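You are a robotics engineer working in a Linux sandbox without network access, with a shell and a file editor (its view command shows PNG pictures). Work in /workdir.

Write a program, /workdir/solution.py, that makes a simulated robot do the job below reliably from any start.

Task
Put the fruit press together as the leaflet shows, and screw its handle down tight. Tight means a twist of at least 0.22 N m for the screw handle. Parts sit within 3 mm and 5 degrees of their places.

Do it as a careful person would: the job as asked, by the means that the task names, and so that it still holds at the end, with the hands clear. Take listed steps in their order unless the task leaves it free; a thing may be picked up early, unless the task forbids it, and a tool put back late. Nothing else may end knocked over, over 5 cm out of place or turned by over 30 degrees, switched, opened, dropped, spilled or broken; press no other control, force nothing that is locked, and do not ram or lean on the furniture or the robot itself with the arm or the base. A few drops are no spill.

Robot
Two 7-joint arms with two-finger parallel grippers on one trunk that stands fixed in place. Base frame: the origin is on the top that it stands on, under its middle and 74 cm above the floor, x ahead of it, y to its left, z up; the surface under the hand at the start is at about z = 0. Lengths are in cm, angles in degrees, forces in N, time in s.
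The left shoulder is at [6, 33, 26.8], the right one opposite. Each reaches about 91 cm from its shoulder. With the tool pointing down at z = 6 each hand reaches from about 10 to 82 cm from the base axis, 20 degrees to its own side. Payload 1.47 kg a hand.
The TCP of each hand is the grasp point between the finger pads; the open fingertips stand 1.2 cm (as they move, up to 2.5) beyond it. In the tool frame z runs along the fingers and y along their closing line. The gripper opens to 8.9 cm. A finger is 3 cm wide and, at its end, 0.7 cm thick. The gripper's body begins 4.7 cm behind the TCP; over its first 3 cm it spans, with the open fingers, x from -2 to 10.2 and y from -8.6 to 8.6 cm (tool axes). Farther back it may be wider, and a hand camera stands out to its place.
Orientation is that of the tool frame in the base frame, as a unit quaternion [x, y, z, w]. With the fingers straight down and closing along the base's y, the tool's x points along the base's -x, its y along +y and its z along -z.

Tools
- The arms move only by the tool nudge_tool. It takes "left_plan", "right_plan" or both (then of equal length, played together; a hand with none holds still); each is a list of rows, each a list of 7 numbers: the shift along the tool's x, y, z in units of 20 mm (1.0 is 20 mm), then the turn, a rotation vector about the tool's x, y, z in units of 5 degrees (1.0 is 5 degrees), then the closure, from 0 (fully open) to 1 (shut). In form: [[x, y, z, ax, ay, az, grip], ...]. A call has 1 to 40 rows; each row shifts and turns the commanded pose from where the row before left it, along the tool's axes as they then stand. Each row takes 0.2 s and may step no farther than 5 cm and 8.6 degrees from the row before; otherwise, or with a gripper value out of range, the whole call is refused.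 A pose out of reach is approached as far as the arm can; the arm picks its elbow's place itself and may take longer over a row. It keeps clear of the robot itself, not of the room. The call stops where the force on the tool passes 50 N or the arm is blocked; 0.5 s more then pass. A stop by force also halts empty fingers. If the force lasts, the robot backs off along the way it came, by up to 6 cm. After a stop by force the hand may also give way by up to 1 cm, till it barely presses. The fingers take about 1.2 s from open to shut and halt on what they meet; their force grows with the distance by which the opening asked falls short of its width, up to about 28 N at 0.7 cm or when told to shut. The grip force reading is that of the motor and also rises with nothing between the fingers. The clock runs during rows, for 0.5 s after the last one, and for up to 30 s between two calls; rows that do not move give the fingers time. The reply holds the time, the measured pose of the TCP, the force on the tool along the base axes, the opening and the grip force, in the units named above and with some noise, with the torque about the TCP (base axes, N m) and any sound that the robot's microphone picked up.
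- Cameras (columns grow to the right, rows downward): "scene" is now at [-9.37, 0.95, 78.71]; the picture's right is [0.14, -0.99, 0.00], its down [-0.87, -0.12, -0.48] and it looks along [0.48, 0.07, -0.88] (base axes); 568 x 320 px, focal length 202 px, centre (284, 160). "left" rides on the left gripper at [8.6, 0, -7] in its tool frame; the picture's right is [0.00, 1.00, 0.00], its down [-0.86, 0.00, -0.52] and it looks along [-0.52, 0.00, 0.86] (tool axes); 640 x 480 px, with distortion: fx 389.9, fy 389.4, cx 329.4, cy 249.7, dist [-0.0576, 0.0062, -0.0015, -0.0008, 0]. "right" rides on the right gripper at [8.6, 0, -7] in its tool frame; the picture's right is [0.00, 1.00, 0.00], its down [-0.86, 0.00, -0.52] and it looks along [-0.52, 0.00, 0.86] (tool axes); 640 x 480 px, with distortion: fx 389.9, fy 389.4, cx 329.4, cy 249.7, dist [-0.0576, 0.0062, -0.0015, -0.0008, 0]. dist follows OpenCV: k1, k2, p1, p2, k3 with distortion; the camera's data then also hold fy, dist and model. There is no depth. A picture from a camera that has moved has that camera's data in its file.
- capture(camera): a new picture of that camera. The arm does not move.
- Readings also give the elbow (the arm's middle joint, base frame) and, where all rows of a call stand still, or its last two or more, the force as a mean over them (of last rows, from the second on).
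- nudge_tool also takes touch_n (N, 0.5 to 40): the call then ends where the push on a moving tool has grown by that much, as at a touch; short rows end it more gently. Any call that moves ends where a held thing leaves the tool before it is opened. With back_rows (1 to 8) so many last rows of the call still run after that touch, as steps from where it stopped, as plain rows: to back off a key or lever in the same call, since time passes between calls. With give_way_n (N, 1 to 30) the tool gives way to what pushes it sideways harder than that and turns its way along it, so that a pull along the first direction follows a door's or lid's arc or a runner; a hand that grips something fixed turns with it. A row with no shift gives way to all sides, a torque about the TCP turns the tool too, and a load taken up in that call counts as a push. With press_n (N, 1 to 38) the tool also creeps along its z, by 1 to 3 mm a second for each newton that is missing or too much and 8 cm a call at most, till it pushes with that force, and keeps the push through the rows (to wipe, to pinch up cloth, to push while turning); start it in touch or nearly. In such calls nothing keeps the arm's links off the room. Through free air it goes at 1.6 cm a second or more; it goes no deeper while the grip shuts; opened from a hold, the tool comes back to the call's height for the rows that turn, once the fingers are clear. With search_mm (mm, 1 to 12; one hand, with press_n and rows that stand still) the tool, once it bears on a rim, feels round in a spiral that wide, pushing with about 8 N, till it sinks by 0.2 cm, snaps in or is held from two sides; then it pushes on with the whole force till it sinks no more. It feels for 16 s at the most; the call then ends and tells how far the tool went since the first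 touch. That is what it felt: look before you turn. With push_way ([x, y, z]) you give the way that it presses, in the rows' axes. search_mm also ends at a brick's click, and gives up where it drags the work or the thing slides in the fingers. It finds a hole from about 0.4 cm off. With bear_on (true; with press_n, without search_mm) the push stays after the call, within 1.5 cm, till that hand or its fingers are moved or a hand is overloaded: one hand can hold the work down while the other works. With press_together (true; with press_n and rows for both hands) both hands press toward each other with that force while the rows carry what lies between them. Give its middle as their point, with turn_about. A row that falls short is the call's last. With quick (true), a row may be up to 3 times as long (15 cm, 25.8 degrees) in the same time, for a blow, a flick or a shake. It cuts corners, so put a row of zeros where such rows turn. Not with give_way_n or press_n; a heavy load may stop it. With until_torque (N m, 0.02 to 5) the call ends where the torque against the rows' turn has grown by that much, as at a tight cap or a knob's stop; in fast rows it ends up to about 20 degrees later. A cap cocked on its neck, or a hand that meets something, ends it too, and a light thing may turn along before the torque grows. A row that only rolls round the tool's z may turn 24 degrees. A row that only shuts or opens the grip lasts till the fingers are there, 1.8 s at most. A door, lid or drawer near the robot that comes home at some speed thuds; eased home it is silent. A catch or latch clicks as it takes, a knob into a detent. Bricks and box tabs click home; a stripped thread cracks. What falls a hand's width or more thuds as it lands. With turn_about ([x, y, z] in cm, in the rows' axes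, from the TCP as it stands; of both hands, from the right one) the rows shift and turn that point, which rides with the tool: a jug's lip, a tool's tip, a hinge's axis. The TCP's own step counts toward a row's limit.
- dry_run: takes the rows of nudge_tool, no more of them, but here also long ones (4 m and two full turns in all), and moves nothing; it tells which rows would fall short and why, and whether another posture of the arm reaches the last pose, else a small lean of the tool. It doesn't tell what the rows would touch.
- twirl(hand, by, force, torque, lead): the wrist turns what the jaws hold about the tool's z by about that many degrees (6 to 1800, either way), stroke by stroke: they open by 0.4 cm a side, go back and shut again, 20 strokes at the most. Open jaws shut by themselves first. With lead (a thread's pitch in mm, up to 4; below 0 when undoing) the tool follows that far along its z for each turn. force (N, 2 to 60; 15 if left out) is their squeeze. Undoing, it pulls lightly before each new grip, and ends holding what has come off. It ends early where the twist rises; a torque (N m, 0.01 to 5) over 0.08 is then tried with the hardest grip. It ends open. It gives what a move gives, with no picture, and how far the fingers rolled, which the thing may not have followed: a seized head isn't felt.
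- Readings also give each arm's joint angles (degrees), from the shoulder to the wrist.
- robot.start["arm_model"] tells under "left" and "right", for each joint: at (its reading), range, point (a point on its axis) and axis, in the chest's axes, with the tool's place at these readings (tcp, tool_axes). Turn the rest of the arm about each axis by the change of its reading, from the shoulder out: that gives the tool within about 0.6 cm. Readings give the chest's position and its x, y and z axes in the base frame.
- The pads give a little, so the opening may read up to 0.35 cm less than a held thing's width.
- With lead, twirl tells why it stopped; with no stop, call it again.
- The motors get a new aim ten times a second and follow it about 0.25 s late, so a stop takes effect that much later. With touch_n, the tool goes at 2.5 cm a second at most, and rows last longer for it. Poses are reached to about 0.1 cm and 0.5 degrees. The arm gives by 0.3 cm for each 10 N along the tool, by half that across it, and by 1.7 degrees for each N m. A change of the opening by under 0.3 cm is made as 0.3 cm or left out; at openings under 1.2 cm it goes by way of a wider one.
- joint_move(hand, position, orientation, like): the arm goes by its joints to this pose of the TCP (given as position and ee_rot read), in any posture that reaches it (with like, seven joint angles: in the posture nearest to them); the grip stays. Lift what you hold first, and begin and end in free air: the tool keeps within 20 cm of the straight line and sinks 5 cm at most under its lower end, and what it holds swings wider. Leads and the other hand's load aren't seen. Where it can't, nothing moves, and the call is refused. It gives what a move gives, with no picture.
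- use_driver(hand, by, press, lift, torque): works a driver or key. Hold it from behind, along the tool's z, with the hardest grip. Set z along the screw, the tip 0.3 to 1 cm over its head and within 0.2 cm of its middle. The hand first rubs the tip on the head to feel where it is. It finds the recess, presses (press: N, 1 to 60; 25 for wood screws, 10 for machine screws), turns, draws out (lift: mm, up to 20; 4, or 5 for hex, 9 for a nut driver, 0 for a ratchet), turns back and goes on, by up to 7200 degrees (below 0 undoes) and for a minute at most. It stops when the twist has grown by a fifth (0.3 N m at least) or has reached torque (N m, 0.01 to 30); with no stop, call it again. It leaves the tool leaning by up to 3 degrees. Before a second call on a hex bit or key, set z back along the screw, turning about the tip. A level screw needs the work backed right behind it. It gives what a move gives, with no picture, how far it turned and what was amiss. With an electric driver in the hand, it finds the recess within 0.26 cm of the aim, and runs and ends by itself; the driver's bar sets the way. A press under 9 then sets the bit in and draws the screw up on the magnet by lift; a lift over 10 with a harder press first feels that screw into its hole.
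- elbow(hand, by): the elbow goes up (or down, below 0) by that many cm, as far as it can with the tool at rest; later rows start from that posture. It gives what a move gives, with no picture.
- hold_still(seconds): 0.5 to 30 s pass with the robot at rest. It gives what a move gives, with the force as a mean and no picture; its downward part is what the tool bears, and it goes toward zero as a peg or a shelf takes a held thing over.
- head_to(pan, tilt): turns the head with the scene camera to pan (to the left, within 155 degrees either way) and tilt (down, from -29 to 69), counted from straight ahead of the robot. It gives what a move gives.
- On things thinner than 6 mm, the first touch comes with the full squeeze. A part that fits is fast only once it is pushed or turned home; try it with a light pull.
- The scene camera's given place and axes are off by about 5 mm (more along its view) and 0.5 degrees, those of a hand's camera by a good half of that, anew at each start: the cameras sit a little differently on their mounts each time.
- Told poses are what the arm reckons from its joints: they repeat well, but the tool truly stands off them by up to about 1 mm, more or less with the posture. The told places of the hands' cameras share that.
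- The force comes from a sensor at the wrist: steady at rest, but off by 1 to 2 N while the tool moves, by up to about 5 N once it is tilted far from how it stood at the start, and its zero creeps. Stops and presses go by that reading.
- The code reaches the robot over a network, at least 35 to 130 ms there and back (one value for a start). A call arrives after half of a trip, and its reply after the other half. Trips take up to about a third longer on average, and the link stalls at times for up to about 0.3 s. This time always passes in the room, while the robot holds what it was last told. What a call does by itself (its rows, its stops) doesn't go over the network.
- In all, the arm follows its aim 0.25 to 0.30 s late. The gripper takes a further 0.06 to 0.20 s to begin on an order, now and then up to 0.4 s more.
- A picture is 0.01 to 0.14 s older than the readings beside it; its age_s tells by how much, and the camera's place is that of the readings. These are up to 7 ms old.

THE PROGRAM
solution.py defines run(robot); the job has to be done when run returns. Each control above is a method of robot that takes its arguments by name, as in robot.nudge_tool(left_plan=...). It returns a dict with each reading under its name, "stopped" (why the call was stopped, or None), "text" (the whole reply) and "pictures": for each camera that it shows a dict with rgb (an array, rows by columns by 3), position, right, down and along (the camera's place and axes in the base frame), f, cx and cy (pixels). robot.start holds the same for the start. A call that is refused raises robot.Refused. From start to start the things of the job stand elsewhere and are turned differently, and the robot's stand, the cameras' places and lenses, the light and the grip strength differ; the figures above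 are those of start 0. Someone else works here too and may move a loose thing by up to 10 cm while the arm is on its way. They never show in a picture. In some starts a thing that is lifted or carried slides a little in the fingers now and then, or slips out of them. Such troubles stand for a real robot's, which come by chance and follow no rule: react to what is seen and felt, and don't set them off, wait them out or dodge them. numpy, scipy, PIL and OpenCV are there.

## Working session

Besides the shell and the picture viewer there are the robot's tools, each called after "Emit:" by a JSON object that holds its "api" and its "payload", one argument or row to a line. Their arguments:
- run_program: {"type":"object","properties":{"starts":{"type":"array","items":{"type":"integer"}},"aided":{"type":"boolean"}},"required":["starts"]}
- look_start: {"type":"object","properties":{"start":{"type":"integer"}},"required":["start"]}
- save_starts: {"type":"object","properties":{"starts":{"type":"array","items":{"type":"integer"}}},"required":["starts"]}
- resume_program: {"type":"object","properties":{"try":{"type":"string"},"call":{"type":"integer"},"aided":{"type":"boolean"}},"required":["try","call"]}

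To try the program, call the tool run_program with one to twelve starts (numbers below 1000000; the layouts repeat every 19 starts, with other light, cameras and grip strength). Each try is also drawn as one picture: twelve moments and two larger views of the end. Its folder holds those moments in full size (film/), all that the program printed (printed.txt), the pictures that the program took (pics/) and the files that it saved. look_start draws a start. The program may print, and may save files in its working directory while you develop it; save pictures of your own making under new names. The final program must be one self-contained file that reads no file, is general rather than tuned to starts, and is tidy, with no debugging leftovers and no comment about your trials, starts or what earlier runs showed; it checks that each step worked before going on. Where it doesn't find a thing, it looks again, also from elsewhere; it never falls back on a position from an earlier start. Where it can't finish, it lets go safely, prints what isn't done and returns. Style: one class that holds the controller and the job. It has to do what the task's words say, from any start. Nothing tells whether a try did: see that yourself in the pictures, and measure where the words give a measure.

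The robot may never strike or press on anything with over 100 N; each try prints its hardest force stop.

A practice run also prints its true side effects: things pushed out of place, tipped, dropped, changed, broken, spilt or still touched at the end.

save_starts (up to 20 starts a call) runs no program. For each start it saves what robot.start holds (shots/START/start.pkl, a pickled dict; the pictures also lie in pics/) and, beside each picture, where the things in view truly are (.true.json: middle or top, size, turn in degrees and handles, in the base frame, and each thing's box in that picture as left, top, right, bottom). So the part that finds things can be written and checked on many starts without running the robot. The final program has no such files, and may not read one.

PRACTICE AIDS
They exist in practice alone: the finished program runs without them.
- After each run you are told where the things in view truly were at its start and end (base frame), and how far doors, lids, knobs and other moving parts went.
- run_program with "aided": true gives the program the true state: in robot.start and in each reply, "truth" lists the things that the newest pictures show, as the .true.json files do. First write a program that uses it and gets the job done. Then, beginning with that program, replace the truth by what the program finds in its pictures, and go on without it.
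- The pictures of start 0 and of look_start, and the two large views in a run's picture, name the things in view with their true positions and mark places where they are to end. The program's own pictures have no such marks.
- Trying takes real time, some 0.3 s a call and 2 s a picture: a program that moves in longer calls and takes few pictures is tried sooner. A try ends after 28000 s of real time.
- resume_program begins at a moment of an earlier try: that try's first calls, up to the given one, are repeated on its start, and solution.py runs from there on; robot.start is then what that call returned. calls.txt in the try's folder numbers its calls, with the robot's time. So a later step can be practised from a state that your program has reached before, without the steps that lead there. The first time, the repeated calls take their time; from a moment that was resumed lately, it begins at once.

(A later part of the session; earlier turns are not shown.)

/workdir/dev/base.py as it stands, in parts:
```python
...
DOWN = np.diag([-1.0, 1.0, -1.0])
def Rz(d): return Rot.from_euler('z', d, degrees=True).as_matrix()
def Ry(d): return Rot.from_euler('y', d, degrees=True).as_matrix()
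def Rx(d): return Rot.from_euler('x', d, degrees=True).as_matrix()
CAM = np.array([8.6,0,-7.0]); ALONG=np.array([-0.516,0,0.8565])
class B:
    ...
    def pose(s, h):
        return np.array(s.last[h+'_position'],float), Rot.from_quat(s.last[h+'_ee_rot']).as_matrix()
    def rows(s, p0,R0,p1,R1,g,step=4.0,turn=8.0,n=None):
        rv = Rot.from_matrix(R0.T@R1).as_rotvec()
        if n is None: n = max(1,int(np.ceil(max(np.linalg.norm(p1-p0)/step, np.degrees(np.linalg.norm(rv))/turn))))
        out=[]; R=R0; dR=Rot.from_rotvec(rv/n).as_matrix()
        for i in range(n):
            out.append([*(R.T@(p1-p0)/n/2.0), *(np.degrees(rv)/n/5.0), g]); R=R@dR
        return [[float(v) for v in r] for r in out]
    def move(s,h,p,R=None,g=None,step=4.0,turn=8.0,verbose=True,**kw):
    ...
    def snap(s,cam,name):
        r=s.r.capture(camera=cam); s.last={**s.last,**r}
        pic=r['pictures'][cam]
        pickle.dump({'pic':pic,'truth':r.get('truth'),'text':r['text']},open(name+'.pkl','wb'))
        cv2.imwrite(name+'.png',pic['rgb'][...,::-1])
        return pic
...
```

Emit:
{"api": "run_program", "payload": {
  "starts": [0],
  "aided": true
}}

```text
start 0: the program ran to its end; ended at 35 s after 37 calls; force stops 0; side effects: none; picture: runs/002_start0/film.png
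truly, at the start (base frame, cm): fruit press base middle [33.1, 7.4, 8.2], turned -91.0 degrees; basket stave middle [40.2, 44.7, 5.8], turned -86.0 degrees; basket stave middle [40.7, 38.2, 5.8], turned -86.0 degrees; basket stave middle [41.1, 31.6, 5.8], turned -86.0 degrees; basket stave middle [41.6, 25.0, 5.8], turned -86.0 degrees; basket stave middle [45.2, 45.1, 5.8], turned -86.0 degrees; basket stave middle [45.7, 38.5, 5.8], turned -86.0 degrees; basket stave middle [46.1, 31.9, 5.8], turned -86.0 degrees; basket stave middle [46.6, 25.3, 5.8], turned -86.0 degrees; basket hoop middle [39.4, -14.0, 1.7], turned -90.0 degrees; sieve disc middle [22.0, 28.4, 1.8], turned -102.0 degrees; pressing plate middle [19.9, 46.6, 2.6], turned -76.0 degrees; spacer block middle [43.1, -28.0, 2.1], turned -90.0 degrees; spacer block middle [36.0, -26.1, 2.1], turned -105.0 degrees; thrust washer middle [26.1, -27.5, 1.9], turned -90.0 degrees; screw handle middle [26.1, -14.0, 2.0], turned -90.0 degrees
truly, at the end (base frame, cm): fruit press base middle [33.1, 7.4, 8.2], turned -91.0 degrees; basket stave middle [40.2, 44.7, 5.8], turned -86.0 degrees; basket stave middle [40.7, 38.2, 5.8], turned -86.0 degrees; basket stave middle [41.1, 31.6, 5.8], turned -86.0 degrees; basket stave middle [41.6, 25.0, 5.8], turned -86.0 degrees; basket stave middle [45.2, 45.1, 5.8], turned -86.0 degrees; basket stave middle [45.7, 38.5, 5.8], turned -86.0 degrees; basket stave middle [46.1, 31.9, 5.8], turned -86.0 degrees; basket stave middle [46.6, 25.3, 5.8], turned -86.0 degrees; basket hoop middle [39.4, -14.0, 1.7], turned -90.0 degrees; sieve disc middle [22.0, 28.4, 1.8], turned -102.0 degrees; pressing plate middle [19.9, 46.6, 2.6], turned -76.0 degrees; spacer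 block middle [43.1, -28.0, 2.1], turned -90.0 degrees; spacer block middle [36.0, -26.1, 2.1], turned -105.0 degrees; thrust washer middle [26.1, -27.5, 1.9], turned -90.0 degrees; screw handle middle [26.1, -14.0, 2.0], turned -90.0 degrees
] err [-0.034 -0.08   0.031] rot [-0.457 -0.13   0.04 ] F [-0.2, 0.0, 0.4] M [0.02, -0.03, 0.01] w 8.88 0.1 J [48.0, -19.3, -9.9, 157.2, 3.4, 49.9, -143.5] t 15.6 None
move right [ 27.243 -27.5     9.476] err [-0.063  0.01  -0.046] rot [ 0.353 -0.016  0.084] F [-0.2, -0.1, 0.1] M [0.01, -0.02, 0.0] w 8.88 0.1 J [31.9, -33.0, -21.9, 167.5, -11.2, 53.8, -158.4] t 17.1 None
move right [ 39.825 -26.     11.342] err [-0.045 -0.14  -0.022] rot [-0.03   0.098 -0.343] F [-0.1, -0.1, 0.2] M [0.02, -0.02, 0.0] w 8.88 0.0 J [37.7, -7.0, -27.1, 142.8, -1.5, 53.3, -167.6] t 19.5 None
move right [ 39.465 -14.     12.275] err [-0.075  0.06  -0.065] rot [-0.218  0.098  0.134] F [0.1, -0.2, 0.1] M [0.04, 0.01, -0.01] w 8.88 0.0 J [45.2, -0.7, -17.6, 135.0, 5.2, 54.8, -155.9] t 21.0 None
move right [ 30. -25.  25.] err [0.13 0.05 0.09] rot [ 0.115 -0.229  0.   ] F [-0.1, -0.1, -0.2] M [0.02, -0.04, 0.0] w 8.88 0.2 J [37.8, -47.6, -14.9, 150.3, -11.3, 76.3, -149.7] t 23.6 None
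move left [34.   7.4 22. ] err [-0.05  0.03  0.01] rot [0.229 0.115 0.   ] F [0.1, 0.2, 0.4] M [-0.03, 0.01, 0.0] w 8.88 0.0 J [64.8, -17.9, -20.6, 135.3, -7.1, 61.9, -131.5] t 25.0 None
move left [34.   7.4 24. ] err [-0.01 -0.04  0.05] rot [-0.224 -0.402  0.05 ] F [0.0, 0.5, 0.7] M [-0.07, -0.04, 0.03] w 8.88 0.0 J [64.1, -1.6, -29.8, 115.7, 13.0, 86.4, -148.9] t 26.5 None
move left [34. 32. 20.] err [-0.02  0.05 -0.07] rot [-0.344  0.458 -0.115] F [0.0, 0.0, 0.4] M [0.01, 0.0, 0.0] w 8.88 0.1 J [42.3, -45.5, -35.5, 152.7, -25.8, 69.4, -154.6] t 28.7 None
move left [34. 32. 16.] err [ 0.06 -0.04  0.14] rot [0.568 0.053 0.075] F [0.4, 0.5, 0.3] M [-0.07, 0.06, -0.02] w 8.88 0.0 J [32.9, -55.5, -33.6, 169.3, -39.4, 51.6, -148.8] t 29.8 None
move left [22.065 28.4   12.275] err [-0.025  0.01  -0.055] rot [-0.333 -0.244  0.144] F [0.3, 0.2, 0.3] M [-0.02, 0.04, 0.0] w 8.88 0.0 J [39.4, -58.5, -30.1, 172.8, -22.0, 72.7, -146.7] t 31.4 None
move left [24. 35. 20.] err [-1.04 -3.59 -4.26] rot [-0.115  5.387  0.   ] F [0.2, 0.1, 0.0] M [-0.01, 0.03, -0.01] w 8.88 0.0 J [11.9, -61.2, -7.1, 171.1, -5.5, 75.3, -169.6] t 33.2 None
move left [19.606 46.6   13.208] err [  3.364 -15.2     2.542] rot [-0.114 -4.498  0.01 ] F [0.0, 0.2, 0.2] M [-0.02, -0.02, 0.0] w 8.88 0.1 J [12.0, -61.1, -7.1, 171.1, -5.5, 75.3, -169.5] t 34.0 None
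move left [24. 35. 25.] err [-1.03 -3.6  -9.25] rot [-0.115  5.502  0.   ] F [0.0, 0.0, 0.2] M [0.01, -0.01, 0.0] w 8.88 0.1 J [12.0, -61.1, -7.1, 171.1, -5.5, 75.3, -169.5] t 35.0 None
```

```bash
cd /workdir; ls runs/002_start0 runs/002_start0/* | head -120; cut -c1-330 runs/002_start0/printed.txt | head -50; cat runs/002_start0/calls.txt | cut -c1-200 | head -10
```

```text
runs/002_start0/base0.pkl
runs/002_start0/base0.png
runs/002_start0/base1.pkl
runs/002_start0/base1.png
runs/002_start0/blocks.pkl
runs/002_start0/blocks.png
runs/002_start0/calls.txt
runs/002_start0/disc.pkl
runs/002_start0/disc.png
runs/002_start0/film.png
runs/002_start0/handle.pkl
runs/002_start0/handle.png
runs/002_start0/hoop.pkl
runs/002_start0/hoop.png
runs/002_start0/leaf0.pkl
runs/002_start0/leaf0.png
runs/002_start0/leaf1.pkl
runs/002_start0/leaf1.png
runs/002_start0/leaf2.pkl
runs/002_start0/leaf2.png
runs/002_start0/leaf3.pkl
runs/002_start0/leaf3.png
runs/002_start0/leaf4.pkl
runs/002_start0/leaf4.png
runs/002_start0/leaf5.pkl
runs/002_start0/leaf5.png
runs/002_start0/plate.pkl
runs/002_start0/plate.png
runs/002_start0/printed.txt
runs/002_start0/rack0.pkl
runs/002_start0/rack0.png
runs/002_start0/rack1.pkl
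runs/002_start0/rack1.png
runs/002_start0/scene.pkl
runs/002_start0/scene.png
runs/002_start0/solution.py
runs/002_start0/washer.pkl
runs/002_start0/washer.png

runs/002_start0:
base0.pkl
base0.png
base1.pkl
base1.png
blocks.pkl
blocks.png
calls.txt
disc.pkl
disc.png
film
film.png
handle.pkl
handle.png
hoop.pkl
hoop.png
leaf0.pkl
leaf0.png
leaf1.pkl
leaf1.png
leaf2.pkl
leaf2.png
leaf3.pkl
leaf3.png
leaf4.pkl
leaf4.png
leaf5.pkl
leaf5.png
pics
plate.pkl
plate.png
printed.txt
rack0.pkl
rack0.png
rack1.pkl
rack1.png
scene.pkl
scene.png
solution.py
washer.pkl
washer.png

runs/002_start0/film:
00_0s.png
01_7s.png
02_7s.png
03_14s.png
04_19s.png
05_19s.png
06_25s.png
07_25s.png
08_31s.png
09_35s.png
10_35s.png
11_35s.png

runs/002_start0/pics:
000_left.json
000_left.png
000_right.json
000_right.png
000_scene.json
000_scene.png
002_right.json
002_right.png
004_right.json
004_right.png
006_right.json
006_right.png
009_right.json
009_right.png
011_right.json
011_right.png
013_right.json
013_right.png
017_right.json
017_right.png
019_right.json
019_right.png
022_right.json
022_right.png
[{'name': 'fruit press base', 'centre': [33.1, 7.4, 8.2], 'size': [17.6, 19.4, 16.3], 'yaw': -91.0, 'tilt': 0, 'foot_top_z': [0.0, 16.3]}, {'name': 'basket stave', 'centre': [40.2, 44.7, 5.8], 'size': [3.6, 1.0, 10.0], 'yaw': -86.0, 'tilt': 0, 'foot_top_z': [0.8, 10.8]}, {'name': 'basket stave', 'centre': [40.7, 38.2, 5.8], 'siz
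move right [ 34. -16.  28.] err [ 0.   -0.04  0.  ] rot [ 0.14  -0.128 -0.081] F [-0.4, -0.2, 0.0] M [0.01, -0.04, 0.02] w 8.88 0.1 J [45.1, -50.0, -2.1, 156.7, -27.5, 53.5, -123.8] t 1.4 None
time: 1.4
left_position: [35.82, 15.8, 35.22]
left_ee_rot: [0.0, 1.0, 0.0, 0.0]
left_ft_force: [0.1, 0.1, 0.2]
left_moment: [-0.01, 0.02, 0.0]
left_grip_width: 8.88
left_grip_force: 0.1
left_joint angles: [61.6, -28.8, -23.6, 121.0, -11.1, 85.9, -138.5]
left_elbow: [3.12, 42.68, 54.8]
right_position: [34.0, -16.04, 28.0]
right_ee_rot: [0.001, 0.966, 0.001, 0.26]
right_ft_force: [-0.4, -0.2, 0.0]
right_moment: [0.01, -0.04, 0.02]
right_grip_width: 8.88
right_grip_force: 0.1
right_joint angles: [45.1, -50.0, -2.1, 156.7, -27.5, 53.5, -123.8]
right_elbow: [-7.31, -46.58, 49.7]
right joints allow a turn about the tool's z of: [360.0, -80.0]
chest position: [0.0, 0.02, 26.8]
chest axes: [[1.0, 0.0, 0.0], [0.0, 1.0, 0.0], [0.0, 0.0, 1.0]]
head pan, tilt: [8.1, 61.2]
dict_keys(['stopped', 'text', 'time', 'left_position', 'left_ee_rot', 'left_ft_force', 'left_moment', 'left_grip_width', 'left_grip_force', 'left_joint angles', 'left_elbow', 'right_position', 'right_ee_rot', 'right_ft_force', 'right_moment', 'right_grip_width', 'right_grip_force', 'right_joint angles', 'right_elbow', "right joi
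move right [ 42. -16.  24.] err [ 0.01 -0.02  0.01] rot [-0.034  0.559  0.109] F [0.1, 0.0, -0.1] M [0.01, -0.01, 0.01] w 8.88 0.1 J [36.7, -32.9, -6.4, 155.6, -39.8, 32.5, -120.4] t 2.8 None
move right [46. -8. 22.] err [ 0.   -0.02  0.04] rot [ 0.    -0.385  0.   ] F [-0.4, -0.3, -0.1] M [0.04, -0.07, 0.03] w 8.88 0.1 J [35.2, -13.4, 1.3, 142.7, -45.2, 28.6, -107.3] t 4.9 None
move right [ 46. -26.  22.] err [0.09 0.05 0.01] rot [-0.034 -0.022  0.109] F [-0.4, 0.3, -0.1] M [-0.03, -0.06, -0.02] w 8.88 0.0 J [28.8, -31.6, -21.0, 158.7, -45.0, 21.4, -134.7] t 7.4 None
move right [ 46. -26.  14.] err [-0.08 -0.02  0.  ] rot [0.111 0.093 0.03 ] F [0.0, -0.1, -0.2] M [0.02, -0.03, 0.02] w 8.88 0.0 J [24.3, -16.3, -21.2, 159.7, -51.6, 8.7, -128.2] t 8.8 None
move right [ 46. -10.  14.] err [ 0.08 -0.13 -0.09] rot [-0.192 -0.018 -0.17 ] F [0.1, -0.2, -0.3] M [0.03, -0.02, 0.02] w 8.88 0.1 J [32.1, -4.2, -1.5, 145.6, -51.7, 19.4, -102.7] t 11.3 None
move right [ 36. -16.  25.] err [ 0.02  0.12 -0.05] rot [ 0.344 -0.115  0.115] F [-0.3, -0.2, 0.3] M [0.03, -0.05, 0.0] w 8.88 0.1 J [42.8, -25.8, -11.6, 137.7, -5.1, 67.5, -145.8] t 13.8 None
move right [ 26.884 -14.     10.409] err [-0.034 -0.08   0.031] rot [-0.457 -0.13   0.04 ] F [-0.2, 0.0, 0.4] M [0.02, -0.03, 0.01] w 8.88 0.1 J [48.0, -19.3, -9.9, 157.2, 3.4, 49.9, -143.5] t 15.6 None
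move right [ 27.243 -27.5     9.476] err [-0.063  0.01  -0.046] rot [ 0.353 -0.016  0.084] F [-0.2, -0.1, 0.1] M [0.01, -0.02, 0.0] w 8.88 0.1 J [31.9, -33.0, -21.9, 167.5, -11.2, 53.8, -158.4] t 17.1 None
move right [ 39.825 -26.     11.342] err [-0.045 -0.14  -0.022] rot [-0.03   0.098 -0.343] F [-0.1, -0.1, 0.2] M [0.02, -0.02, 0.0] w 8.88 0.0 J [37.7, -7.0, -27.1, 142.8, -1.5, 53.3, -167.6] t 19.5 None
move right [ 39.465 -14.     12.275] err [-0.075  0.06  -0.065] rot [-0.218  0.098  0.134] F [0.1, -0.2, 0.1] M [0.04, 0.01, -0.01] w 8.88 0.0 J [45.2, -0.7, -17.6, 135.0, 5.2, 54.8, -155.9] t 21.0 None
move right [ 30. -25.  25.] err [0.13 0.05 0.09] rot [ 0.115 -0.229  0.   ] F [-0.1, -0.1, -0.2] M [0.02, -0.04, 0.0] w 8.88 0.2 J [37.8, -47.6, -14.9, 150.3, -11.3, 76.3, -149.7] t 23.6 None
move left [34.   7.4 22. ] err [-0.05  0.03  0.01] rot [0.229 0.115 0.   ] F [0.1, 0.2, 0.4] M [-0.03, 0.01, 0.0] w 8.88 0.0 J [64.8, -17.9, -20.6, 135.3, -7.1, 61.9, -131.5] t 25.0 None
move left [34.   7.4 24. ] err [-0.01 -0.04  0.05] rot [-0.224 -0.402  0.05 ] F [0.0, 0.5, 0.7] M [-0.07, -0.04, 0.03] w 8.88 0.0 J [64.1, -1.6, -29.8, 115.7, 13.0, 86.4, -148.9] t 26.5 None
move left [34. 32. 20.] err [-0.02  0.05 -0.07] rot [-0.344  0.458 -0.115] F [0.0, 0.0, 0.4] M [0.01, 0.0, 0.0] w 8.88 0.1 J [42.3, -45.5, -35.5, 152.7, -25.8, 69.4, -154.6] t 28.7 None
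move left [34. 32. 16.] err [ 0.06 -0.04  0.14] rot [0.568 0.053 0.075] F [0.4, 0.5, 0.3] M [-0.07, 0.06, -0.02] w 8.88 0.0 J [32.9, -55.5, -33.6, 169.3, -39.4, 51.6, -148.8] t 29.8 None
move left [22.065 28.4   12.275] err [-0.025  0.01  -0.055] rot [-0.333 -0.244  0.144] F [0.3, 0.2, 0.3] M [-0.02, 0.04, 0.0] w 8.88 0.0 J [39.4, -58.5, -30.1, 172.8, -22.0, 72.7, -146.7] t 31.4 None
move left [24. 35. 20.] err [-1.04 -3.59 -4.26] rot [-0.115  5.387  0.   ] F [0.2, 0.1, 0.0] M [-0.01, 0.03, -0.01] w 8.88 0.0 J [11.9, -61.2, -7.1, 171.1, -5.5, 75.3, -169.6] t 33.2 None
move left [19.606 46.6   13.208] err [  3.364 -15.2     2.542] rot [-0.114 -4.498  0.01 ] F [0.0, 0.2, 0.2] M [-0.02, -0.02, 0.0] w 8.88 0.1 J [12.0, -61.1, -7.1, 171.1, -5.5, 75.3, -169.5] t 34.0 None
move left [24. 35. 25.] err [-1.03 -3.6  -9.25] rot [-0.115  5.502  0.   ] F [0.0, 0.0, 0.2] M [0.01, -0.01, 0.0] w 8.88 0.1 J [12.0, -61.1, -7.1, 171.1, -5.5, 75.3, -169.5] t 35.0 None
1 1.4 s nudge_tool
2 1.5 s capture
3 2.8 s nudge_tool
4 2.9 s capture
5 4.9 s nudge_tool
6 5.0 s capture
7 7.4 s nudge_tool
8 7.5 s capture
9 8.8 s nudge_tool
10 8.9 s capture
```

```bash
cd /workdir/runs/002_start0; python3 -c "
import cv2,numpy as np
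ims=[cv2.rotate(cv2.imread(f'leaf{i}.png'),cv2.ROTATE_180) for i in range(6)]
cv2.imwrite('/tmp/l.png',np.vstack([np.hstack(ims[0:2]),np.hstack(ims[2:4]),np.hstack(ims[4:6])]))
ims=[cv2.imread(f'{i}.png') for i in 'handle washer blocks hoop base0 base1 rack0 rack1 disc plate'.split()]
cv2.imwrite('/tmp/p1.png',np.vstack([np.hstack(ims[0:2]),np.hstack(ims[2:4])]))
cv2.imwrite('/tmp/p2.png',np.vstack([np.hstack(ims[4:6]),np.hstack(ims[6:8]),np.hstack(ims[8:10])]))
"
```

```text
(no output)
```

View /tmp/l.png

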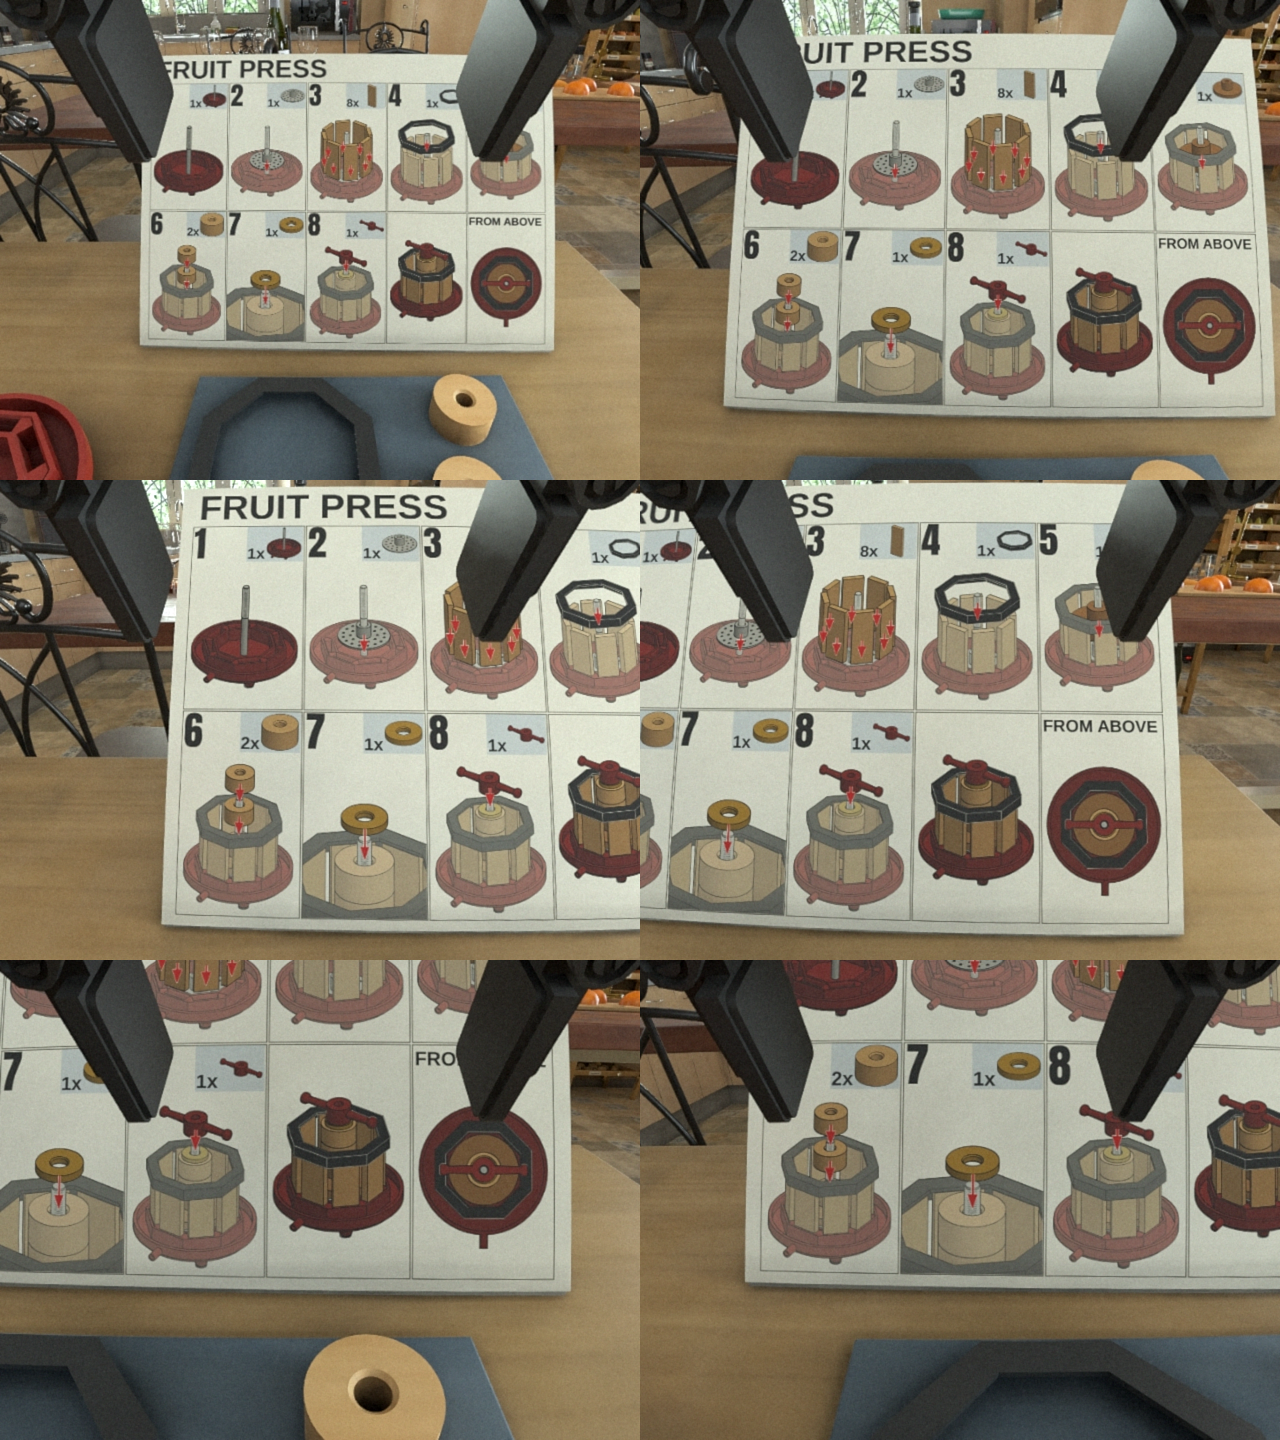

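View /tmp/p1.png

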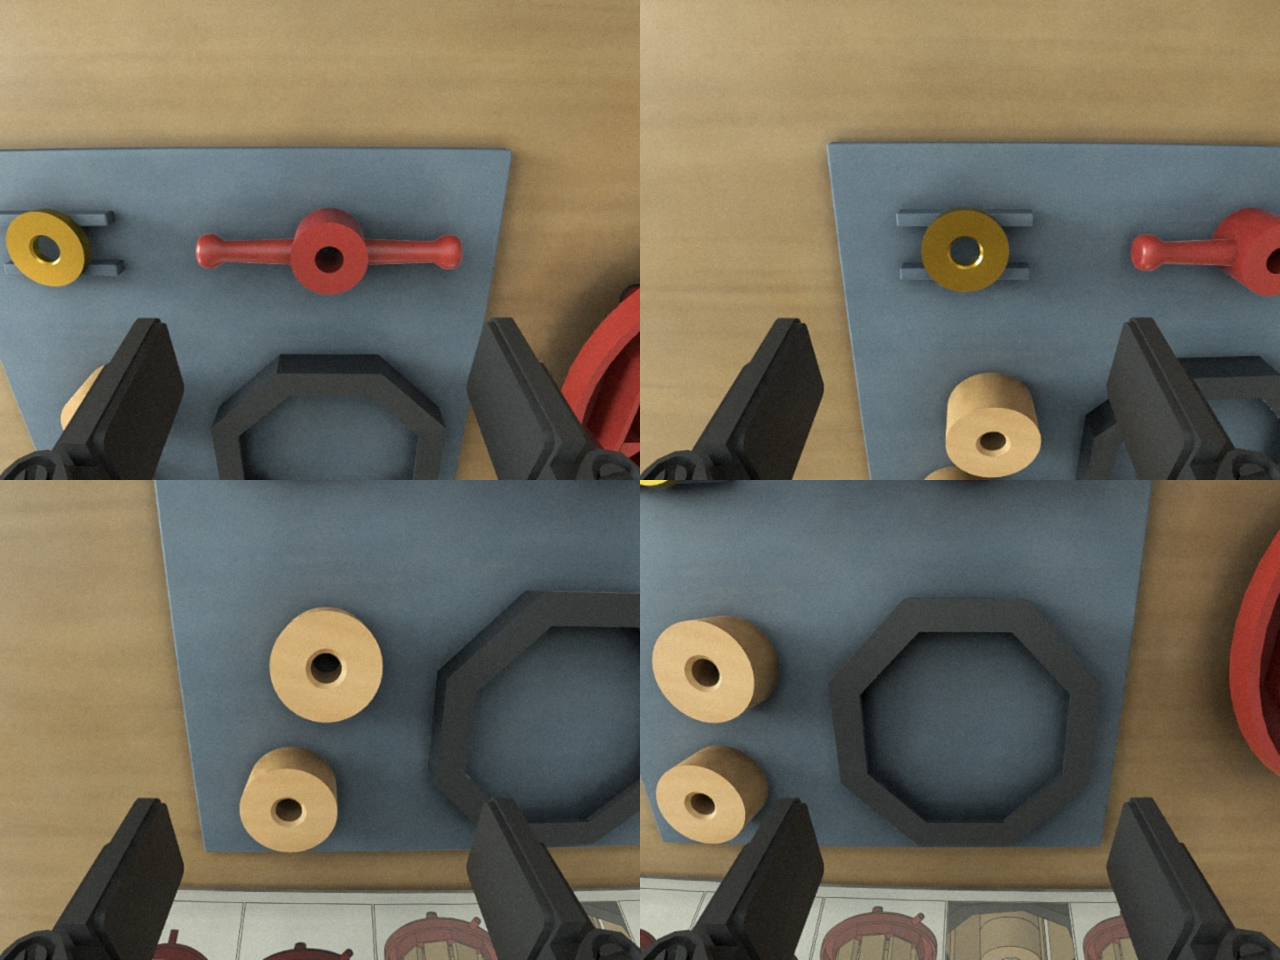

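View /tmp/p2.png

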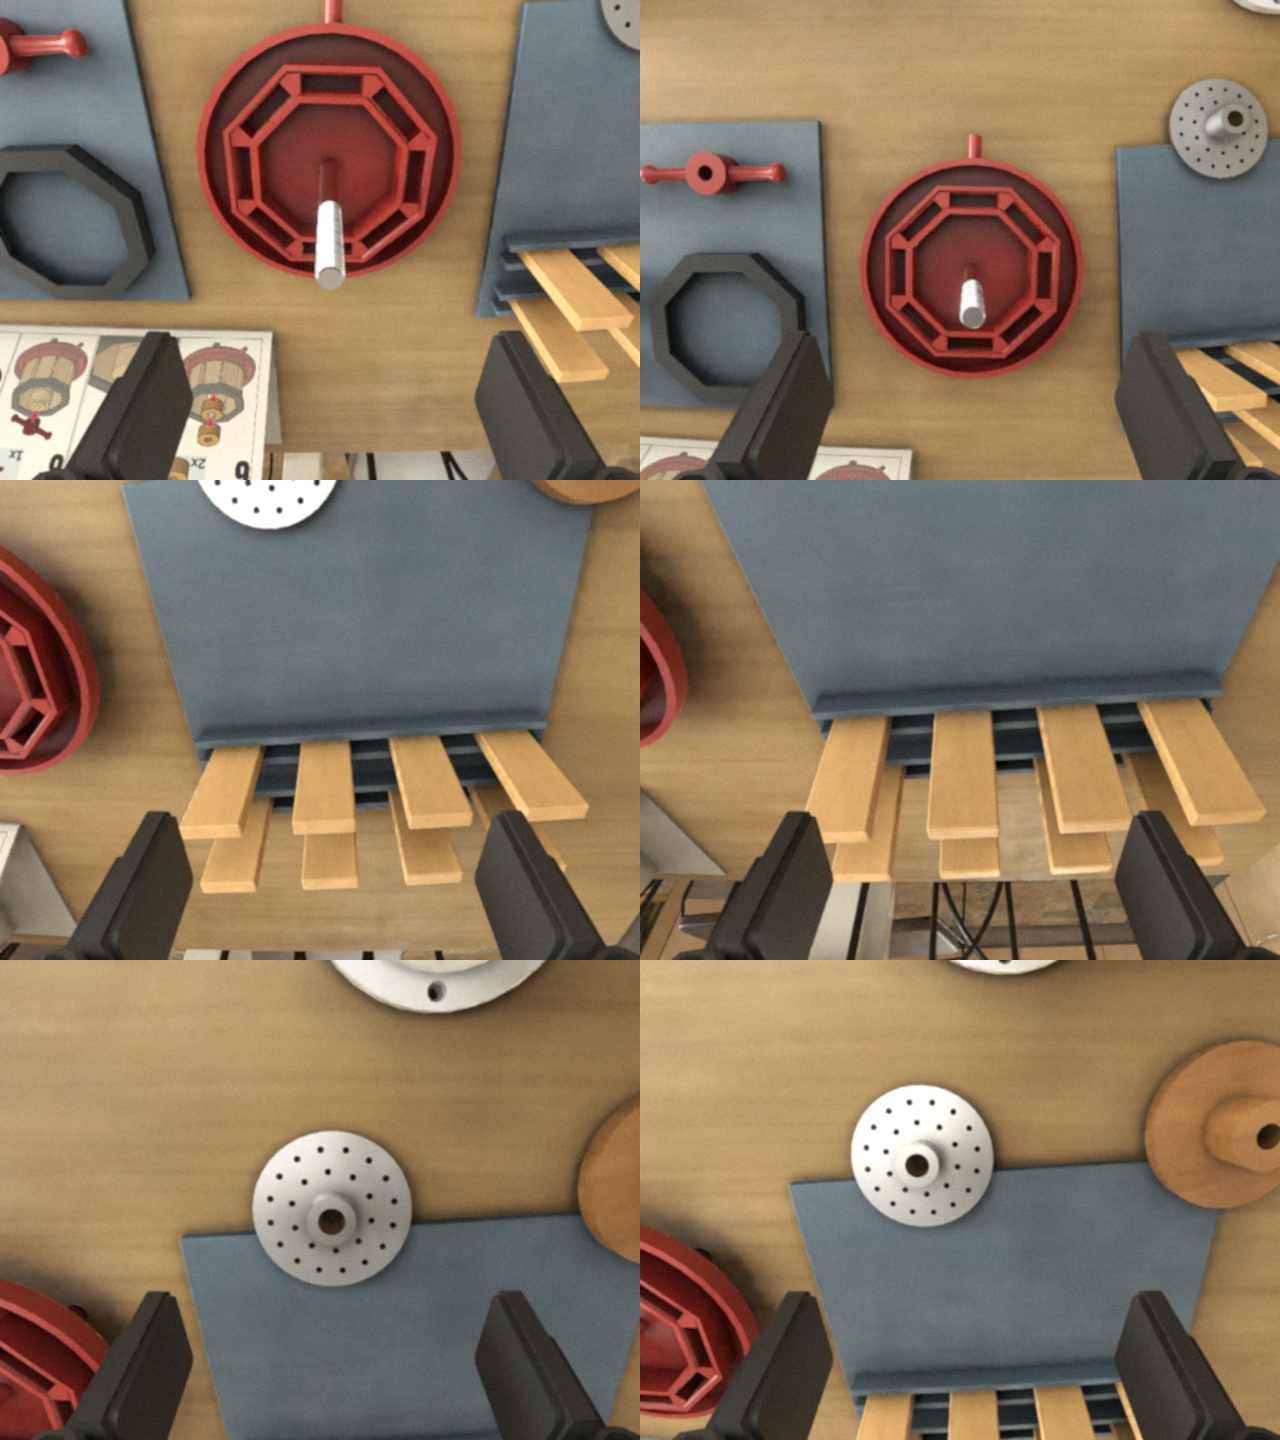

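```bash
cd /workdir; cat > dev/kin.py <<'EOF'
import numpy as np, pickle
from scipy.spatial.transform import Rotation as Rot
np.set_printoptions(precision=2, suppress=True, linewidth=200)
class Arm:
    def __init__(s,m,chest=(0,0,26.8)):
        s.at=np.array(m['at']); s.rng=np.array(m['range']); s.P=np.array(m['point'])+chest; s.A=np.array(m['axis']); s.A/=np.linalg.norm(s.A,axis=1)[:,None]
        s.tcp=np.array(m['tcp'])+chest; s.R=np.array(m['tool_axes']).T
    def fk(s,q):
        R=np.eye(3); t=np.zeros(3); P=[];A=[]
        for i in range(7):
            P.append(R@s.P[i]+t); A.append(R@s.A[i])
            Ri=Rot.from_rotvec(s.A[i]*np.radians(q[i]-s.at[i])).as_matrix()
            t=t+R@(s.P[i]-Ri@s.P[i]); R=R@Ri
        return R@s.tcp+t,R@s.R,np.array(P),np.array(A)
if __name__=='__main__':
    s=pickle.load(open('shots/0/start.pkl','rb'))
    for h in ('left','right'):
        a=Arm(s['arm_model'][h])
        print(a.fk([0]*7))
    a=Arm(s['arm_model']['left'])
    for q in ([12.0, -61.1, -7.1, 171.1, -5.5, 75.3, -169.5],[39.4, -58.5, -30.1, 172.8, -22.0, 72.7, -146.7]):
        p,R,P,A=a.fk(q); print(p,P,np.linalg.norm(P[4]-P[0]))
    for j4 in range(100,182,10):
        p,R,P,A=a.fk([0,0,0,j4,0,0,0]); print(j4,np.linalg.norm(P[4]-P[0]))
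EOF
python3 dev/kin.py
cat > dev/e2.py <<'EOF'
def run(robot):
    b=B(robot)
    b.move('right',[30,-30,28],DOWN)
    c=np.array([34.0,7.4,3.5])
    # close looks at the base
    for i,(yaw,lean,tg,d) in enumerate([(0,0,[29,7.4,3.5],17),(0,-25,[29,7.4,3.5],17),(0,20,[34,7.4,3.5],27),(-45,10,[34,7.4,3.5],27),(-90,10,[34,7.4,3.5],27),(-135,10,[34,7.4,3.5],27),(-180,10,[34,7.4,3.5],27),(-180,-20,[34,7.4,9],27),(-90,-20,[34,7.4,9],27),(0,-20,[34,7.4,9],27)]):
        R=Rz(yaw)@Ry(lean)@DOWN
        cam=np.array(tg)-d*(R@ALONG); p=cam-R@CAM
        if i<2: continue
        p[2]=max(p[2],19.5)
        b.move('left',p,R); b.snap('left',f'b{i}')
    b.move('left',[25,7.4,22],DOWN)
    b.move('left',[25,7.4,9],Ry(15)@DOWN); b.snap('left','c0')
    b.move('left',[30,13,9],Ry(0)@DOWN); b.snap('left','c1')
    b.move('left',[30,13,8],Ry(-15)@DOWN); b.snap('left','c2')
    b.move('left',[27,13,14],Ry(-45)@DOWN); b.snap('left','c3')
    b.move('left',[30,13,25],DOWN)
    b.move('left',[30,20,25],DOWN)
    b.move('right',[30,-10,25],Rx(60)@Rz(-90)@DOWN); b.snap('right','g0')
    print(robot.dry_run(left_plan=b.rows(*b.pose('left'),np.array([20,33,4.]),DOWN,0,n=10))['text'])
EOF
cat dev/base.py dev/e2.py > solution.py
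```

```text
(array([ -4.11,  33.01, 115.04]), array([[-1., -0., -0.],
       [ 0., -1.,  0.],
       [-0.,  0.,  1.]]), array([[  6.  ,  33.  ,  26.8 ],
       [  6.  ,  33.  ,  26.8 ],
       [  6.  ,  33.  ,  56.1 ],
       [ 11.25,  33.  ,  56.1 ],
       [  3.49,  33.01,  90.36],
       [  3.49,  33.01,  90.36],
       [ -4.1 ,  33.01, 100.06]]), array([[ 0.,  0., -1.],
       [ 0.,  1.,  0.],
       [ 0.,  0., -1.],
       [ 0.,  1., -0.],
       [ 0., -0., -1.],
       [ 0.,  1., -0.],
       [ 0., -0., -1.]]))
(array([ -4.11, -33.  , 115.04]), array([[-1.,  0., -0.],
       [-0., -1.,  0.],
       [-0.,  0.,  1.]]), array([[  6.  , -33.  ,  26.8 ],
       [  6.  , -33.  ,  26.8 ],
       [  6.  , -33.  ,  56.1 ],
       [ 11.25, -33.  ,  56.11],
       [  3.49, -33.01,  90.36],
       [  3.49, -33.01,  90.36],
       [ -4.11, -33.  , 100.06]]), array([[ 0.,  0.,  1.],
       [-0.,  1.,  0.],
       [-0., -0.,  1.],
       [-0.,  1., -0.],
       [-0.,  0.,  1.],
       [-0.,  1.,  0.],
       [-0.,  0.,  1.]]))
[22.95 31.37 15.73] [[  6.    33.    26.8 ]
 [  6.    33.    26.8 ]
 [-19.09  38.34  40.96]
 [-16.5   38.45  45.52]
 [ 17.87  32.78  41.  ]
 [ 17.87  32.78  41.  ]
 [ 24.38  31.39  30.64]] 18.509903184556574
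[22.02 28.43 12.2 ] [[  6.    33.    26.8 ]
 [  6.    33.    26.8 ]
 [-13.3   48.86  42.11]
 [ -9.8   49.39  45.98]
 [ 19.95  32.73  37.57]
 [ 19.95  32.73  37.57]
 [ 24.57  28.51  26.96]] 17.62782760834538
100 50.859412142118806
110 47.17679883741562
120 43.14395242195674
130 38.794306192134265
140 34.1653646737293
150 29.299899603723688
160 24.249051143459997
170 19.081070704700576
180 13.910443074456358
```

```bash
cd /workdir; cat > dev/e2.py <<'EOF'
def run(robot):
    b=B(robot)
    b.move('right',[30,-35,28],DOWN)
    for i,(yaw,lean,tg,d) in enumerate([(0,20,[34,7.4,3.5],27),(45,10,[34,7.4,3.5],27),(90,10,[34,7.4,3.5],27),(135,10,[34,7.4,3.5],27),(180,10,[34,7.4,3.5],27),(180,-20,[34,7.4,9],27),(90,-20,[34,7.4,9],27),(0,-20,[34,7.4,9],27)]):
        R=Rz(yaw)@Ry(lean)@DOWN
        cam=np.array(tg)-d*(R@ALONG); p=cam-R@CAM
        p[2]=max(p[2],20.5)
        b.move('left',p,R); b.snap('left',f'b{i}')
    b.move('left',[27,14,22],DOWN)
    b.move('left',[28,14,9],Ry(10)@DOWN); b.snap('left','c0')
    b.move('left',[33,15,8],Ry(0)@DOWN); b.snap('left','c1')
    b.move('left',[30,15,8],Ry(-15)@DOWN); b.snap('left','c2')
    b.move('left',[30,15,15],Ry(-15)@DOWN)
    b.move('left',[28,15,15],Ry(-50)@DOWN); b.snap('left','c3')
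    b.move('left',[30,15,25],DOWN)
    for tgt in ([20,33,20],[20,33,4],[20,45,4],[18,37,4]):
      for yaw in (0,90,180):
        print(tgt,yaw,robot.dry_run(left_plan=b.rows(*b.pose('left'),np.array(tgt,float),Rz(yaw*.99)@DOWN,0,n=25)))
    b.move('left',[34,15,25],DOWN,g=1)
    R=np.array([[0,0,1.],[1,0,0],[0,1,0]]).T  # x up, z to the left
    R=Rx(31)@R
    b.move('right',[34,-14,24],Rz(-90)@DOWN)
    b.move('right',[34,-12,24],Rx(55)@Rz(90)@DOWN) if False else None
    R=Rz(90)@Ry(-100)@DOWN
    print(robot.joint_move(hand='right',position=[34,-8,36],orientation=list(Rot.from_matrix(R).as_quat()))['text'])
    b.snap('right','g0')
    b.move('left',[34,15,25],Rz(90)@DOWN,g=1); b.snap('right','g1')
    b.move('left',[34,15,25],Rz(90)@DOWN,g=0);b.move('left',[34,15,25],Rz(90)@DOWN,g=0); b.snap('right','g2')
    b.move('left',[34,15,25],Rz(90)@DOWN,g=0.6);b.move('left',[34,15,25],Rz(90)@DOWN,g=0.6); b.snap('right','g3')
EOF
cat dev/base.py dev/e2.py > solution.py
```

```text
(no output)
```

Emit:
{"api": "run_program", "payload": {
  "starts": [0],
  "aided": true
}}

```text
start 0: the program ran to its end; ended at 46 s after 52 calls; force stops 0; side effects: none; picture: runs/003_start0/film.png
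truly, at the start (base frame, cm): fruit press base middle [33.1, 7.4, 8.2], turned -91.0 degrees; basket stave middle [40.2, 44.7, 5.8], turned -86.0 degrees; basket stave middle [40.7, 38.2, 5.8], turned -86.0 degrees; basket stave middle [41.1, 31.6, 5.8], turned -86.0 degrees; basket stave middle [41.6, 25.0, 5.8], turned -86.0 degrees; basket stave middle [45.2, 45.1, 5.8], turned -86.0 degrees; basket stave middle [45.7, 38.5, 5.8], turned -86.0 degrees; basket stave middle [46.1, 31.9, 5.8], turned -86.0 degrees; basket stave middle [46.6, 25.3, 5.8], turned -86.0 degrees; basket hoop middle [39.4, -14.0, 1.7], turned -90.0 degrees; sieve disc middle [22.0, 28.4, 1.8], turned -102.0 degrees; pressing plate middle [19.9, 46.6, 2.6], turned -76.0 degrees; spacer block middle [43.1, -28.0, 2.1], turned -90.0 degrees; spacer block middle [36.0, -26.1, 2.1], turned -105.0 degrees; thrust washer middle [26.1, -27.5, 1.9], turned -90.0 degrees; screw handle middle [26.1, -14.0, 2.0], turned -90.0 degrees
truly, at the end (base frame, cm): fruit press base middle [33.1, 7.4, 8.2], turned -91.0 degrees; basket stave middle [40.2, 44.7, 5.8], turned -86.0 degrees; basket stave middle [40.7, 38.2, 5.8], turned -86.0 degrees; basket stave middle [41.1, 31.6, 5.8], turned -86.0 degrees; basket stave middle [41.6, 25.0, 5.8], turned -86.0 degrees; basket stave middle [45.2, 45.1, 5.8], turned -86.0 degrees; basket stave middle [45.7, 38.5, 5.8], turned -86.0 degrees; basket stave middle [46.1, 31.9, 5.8], turned -86.0 degrees; basket stave middle [46.6, 25.3, 5.8], turned -86.0 degrees; basket hoop middle [39.4, -14.0, 1.7], turned -90.0 degrees; sieve disc middle [22.0, 28.4, 1.8], turned -102.0 degrees; pressing plate middle [19.9, 46.6, 2.6], turned -76.0 degrees; spacer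 block middle [43.1, -28.0, 2.1], turned -90.0 degrees; spacer block middle [36.0, -26.1, 2.1], turned -105.0 degrees; thrust washer middle [26.1, -27.5, 1.9], turned -90.0 degrees; screw handle middle [26.1, -14.0, 2.0], turned -90.0 degrees
.6], 'yaw': -90.0, 'tilt': 0, 'foot_top_z': [0.8, 3.4]}, {'name': 'spacer block', 'centre': [36.0, -26.1, 2.1], 'size': [4.8, 4.8, 2.6], 'yaw': -105.0, 'tilt': 0, 'foot_top_z': [0.8, 3.4]}, {'name': 'thrust washer', 'centre': [26.1, -27.5, 1.9], 'size': [3.8, 3.8, 0.6], 'yaw': -90.0, 'tilt': 0, 'foot_top_z': [1.6, 2.2]}, {'name': 'screw handle', 'centre': [26.1, -14.0, 2.0], 'size': [12.0, 3.4, 2.4], 'yaw': -90.0, 'tilt': 0, 'foot_top_z': [0.8, 3.2]}], 'pictures': {}}
move left [34. 15. 25.] err [ 0.05  0.08 -0.06] rot [0.344 0.115 0.229] F [-0.1, 0.1, 0.2] M [-0.02, -0.02, 0.0] w 0.0 13.1 J [73.2, -34.0, -33.8, 138.7, -19.2, 71.8, -129.4] t 32.4 None
move right [ 34. -14.  24.] err [ 0.03  0.02 -0.01] rot [-0.081  0.243 -0.324] F [0.0, -0.1, 0.1] M [0.0, 0.01, 0.0] w 8.88 0.1 J [27.0, -26.1, 6.3, 139.8, 3.0, 66.5, -58.3] t 35.4 None
time: 38.2
left_position: [34.06, 15.08, 24.94]
left_ee_rot: [-0.002, 1.0, 0.003, -0.001]
left_ft_force: [0.1, 0.2, 0.0]
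left_moment: [-0.03, 0.01, -0.01]
left_grip_width: 0.0
left_grip_force: 22.0
left_joint angles: [73.2, -33.9, -33.8, 138.6, -19.2, 71.8, -129.4]
left_elbow: [5.11, 46.02, 53.52]
right_position: [33.95, -8.03, 36.06]
right_ee_rot: [-0.453, 0.455, 0.544, 0.54]
right_ft_force: [0.2, 0.2, 0.6]
right_moment: [-0.08, -0.01, 0.01]
right_grip_width: 8.88
right_grip_force: 0.0
right_joint angles: [30.8, -27.4, -28.5, 158.7, 91.6, 84.8, 44.9]
right_elbow: [-0.8, -40.01, 54.92]
chest position: [0.0, 0.02, 26.8]
chest axes: [[1.0, 0.0, 0.0], [0.0, 1.0, 0.0], [0.0, 0.0, 1.0]]
head pan, tilt: [8.1, 61.2]
move left [34. 15. 25.] err [-0.01 -0.04  0.03] rot [ 0.162 -0.    -0.081] F [0.1, 0.1, 0.0] M [-0.02, 0.0, 0.0] w 0.0 21.6 J [54.8, -29.3, -18.7, 139.2, -9.8, 69.2, -48.2] t 41.4 None
move left [34. 15. 25.] err [-0.02  0.01  0.  ] rot [-0.162  0.     0.   ] F [-0.1, 0.2, 0.0] M [-0.03, -0.01, 0.0] w 7.59 0.1 J [54.7, -29.7, -18.8, 139.5, -9.7, 68.9, -48.3] t 42.9 None
move left [34. 15. 25.] err [-0.02  0.01  0.  ] rot [-0.162  0.     0.   ] F [0.0, 0.4, 0.0] M [-0.06, 0.0, 0.0] w 8.88 0.1 J [54.7, -29.7, -18.8, 139.5, -9.7, 68.9, -48.3] t 43.7 None
move left [34. 15. 25.] err [ 0.02  0.03 -0.01] rot [ 0.162 -0.     0.   ] F [0.0, 0.0, -0.3] M [0.0, -0.01, -0.01] w 3.57 0.1 J [54.7, -29.4, -18.7, 139.3, -9.8, 69.1, -48.2] t 45.3 None
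move left [34. 15. 25.] err [ 0.03  0.02 -0.01] rot [ 0.162 -0.     0.   ] F [-0.2, 0.0, -0.1] M [-0.01, -0.03, 0.0] w 3.57 0.1 J [54.7, -29.4, -18.7, 139.3, -9.8, 69.1, -48.2] t 46.2 None
```

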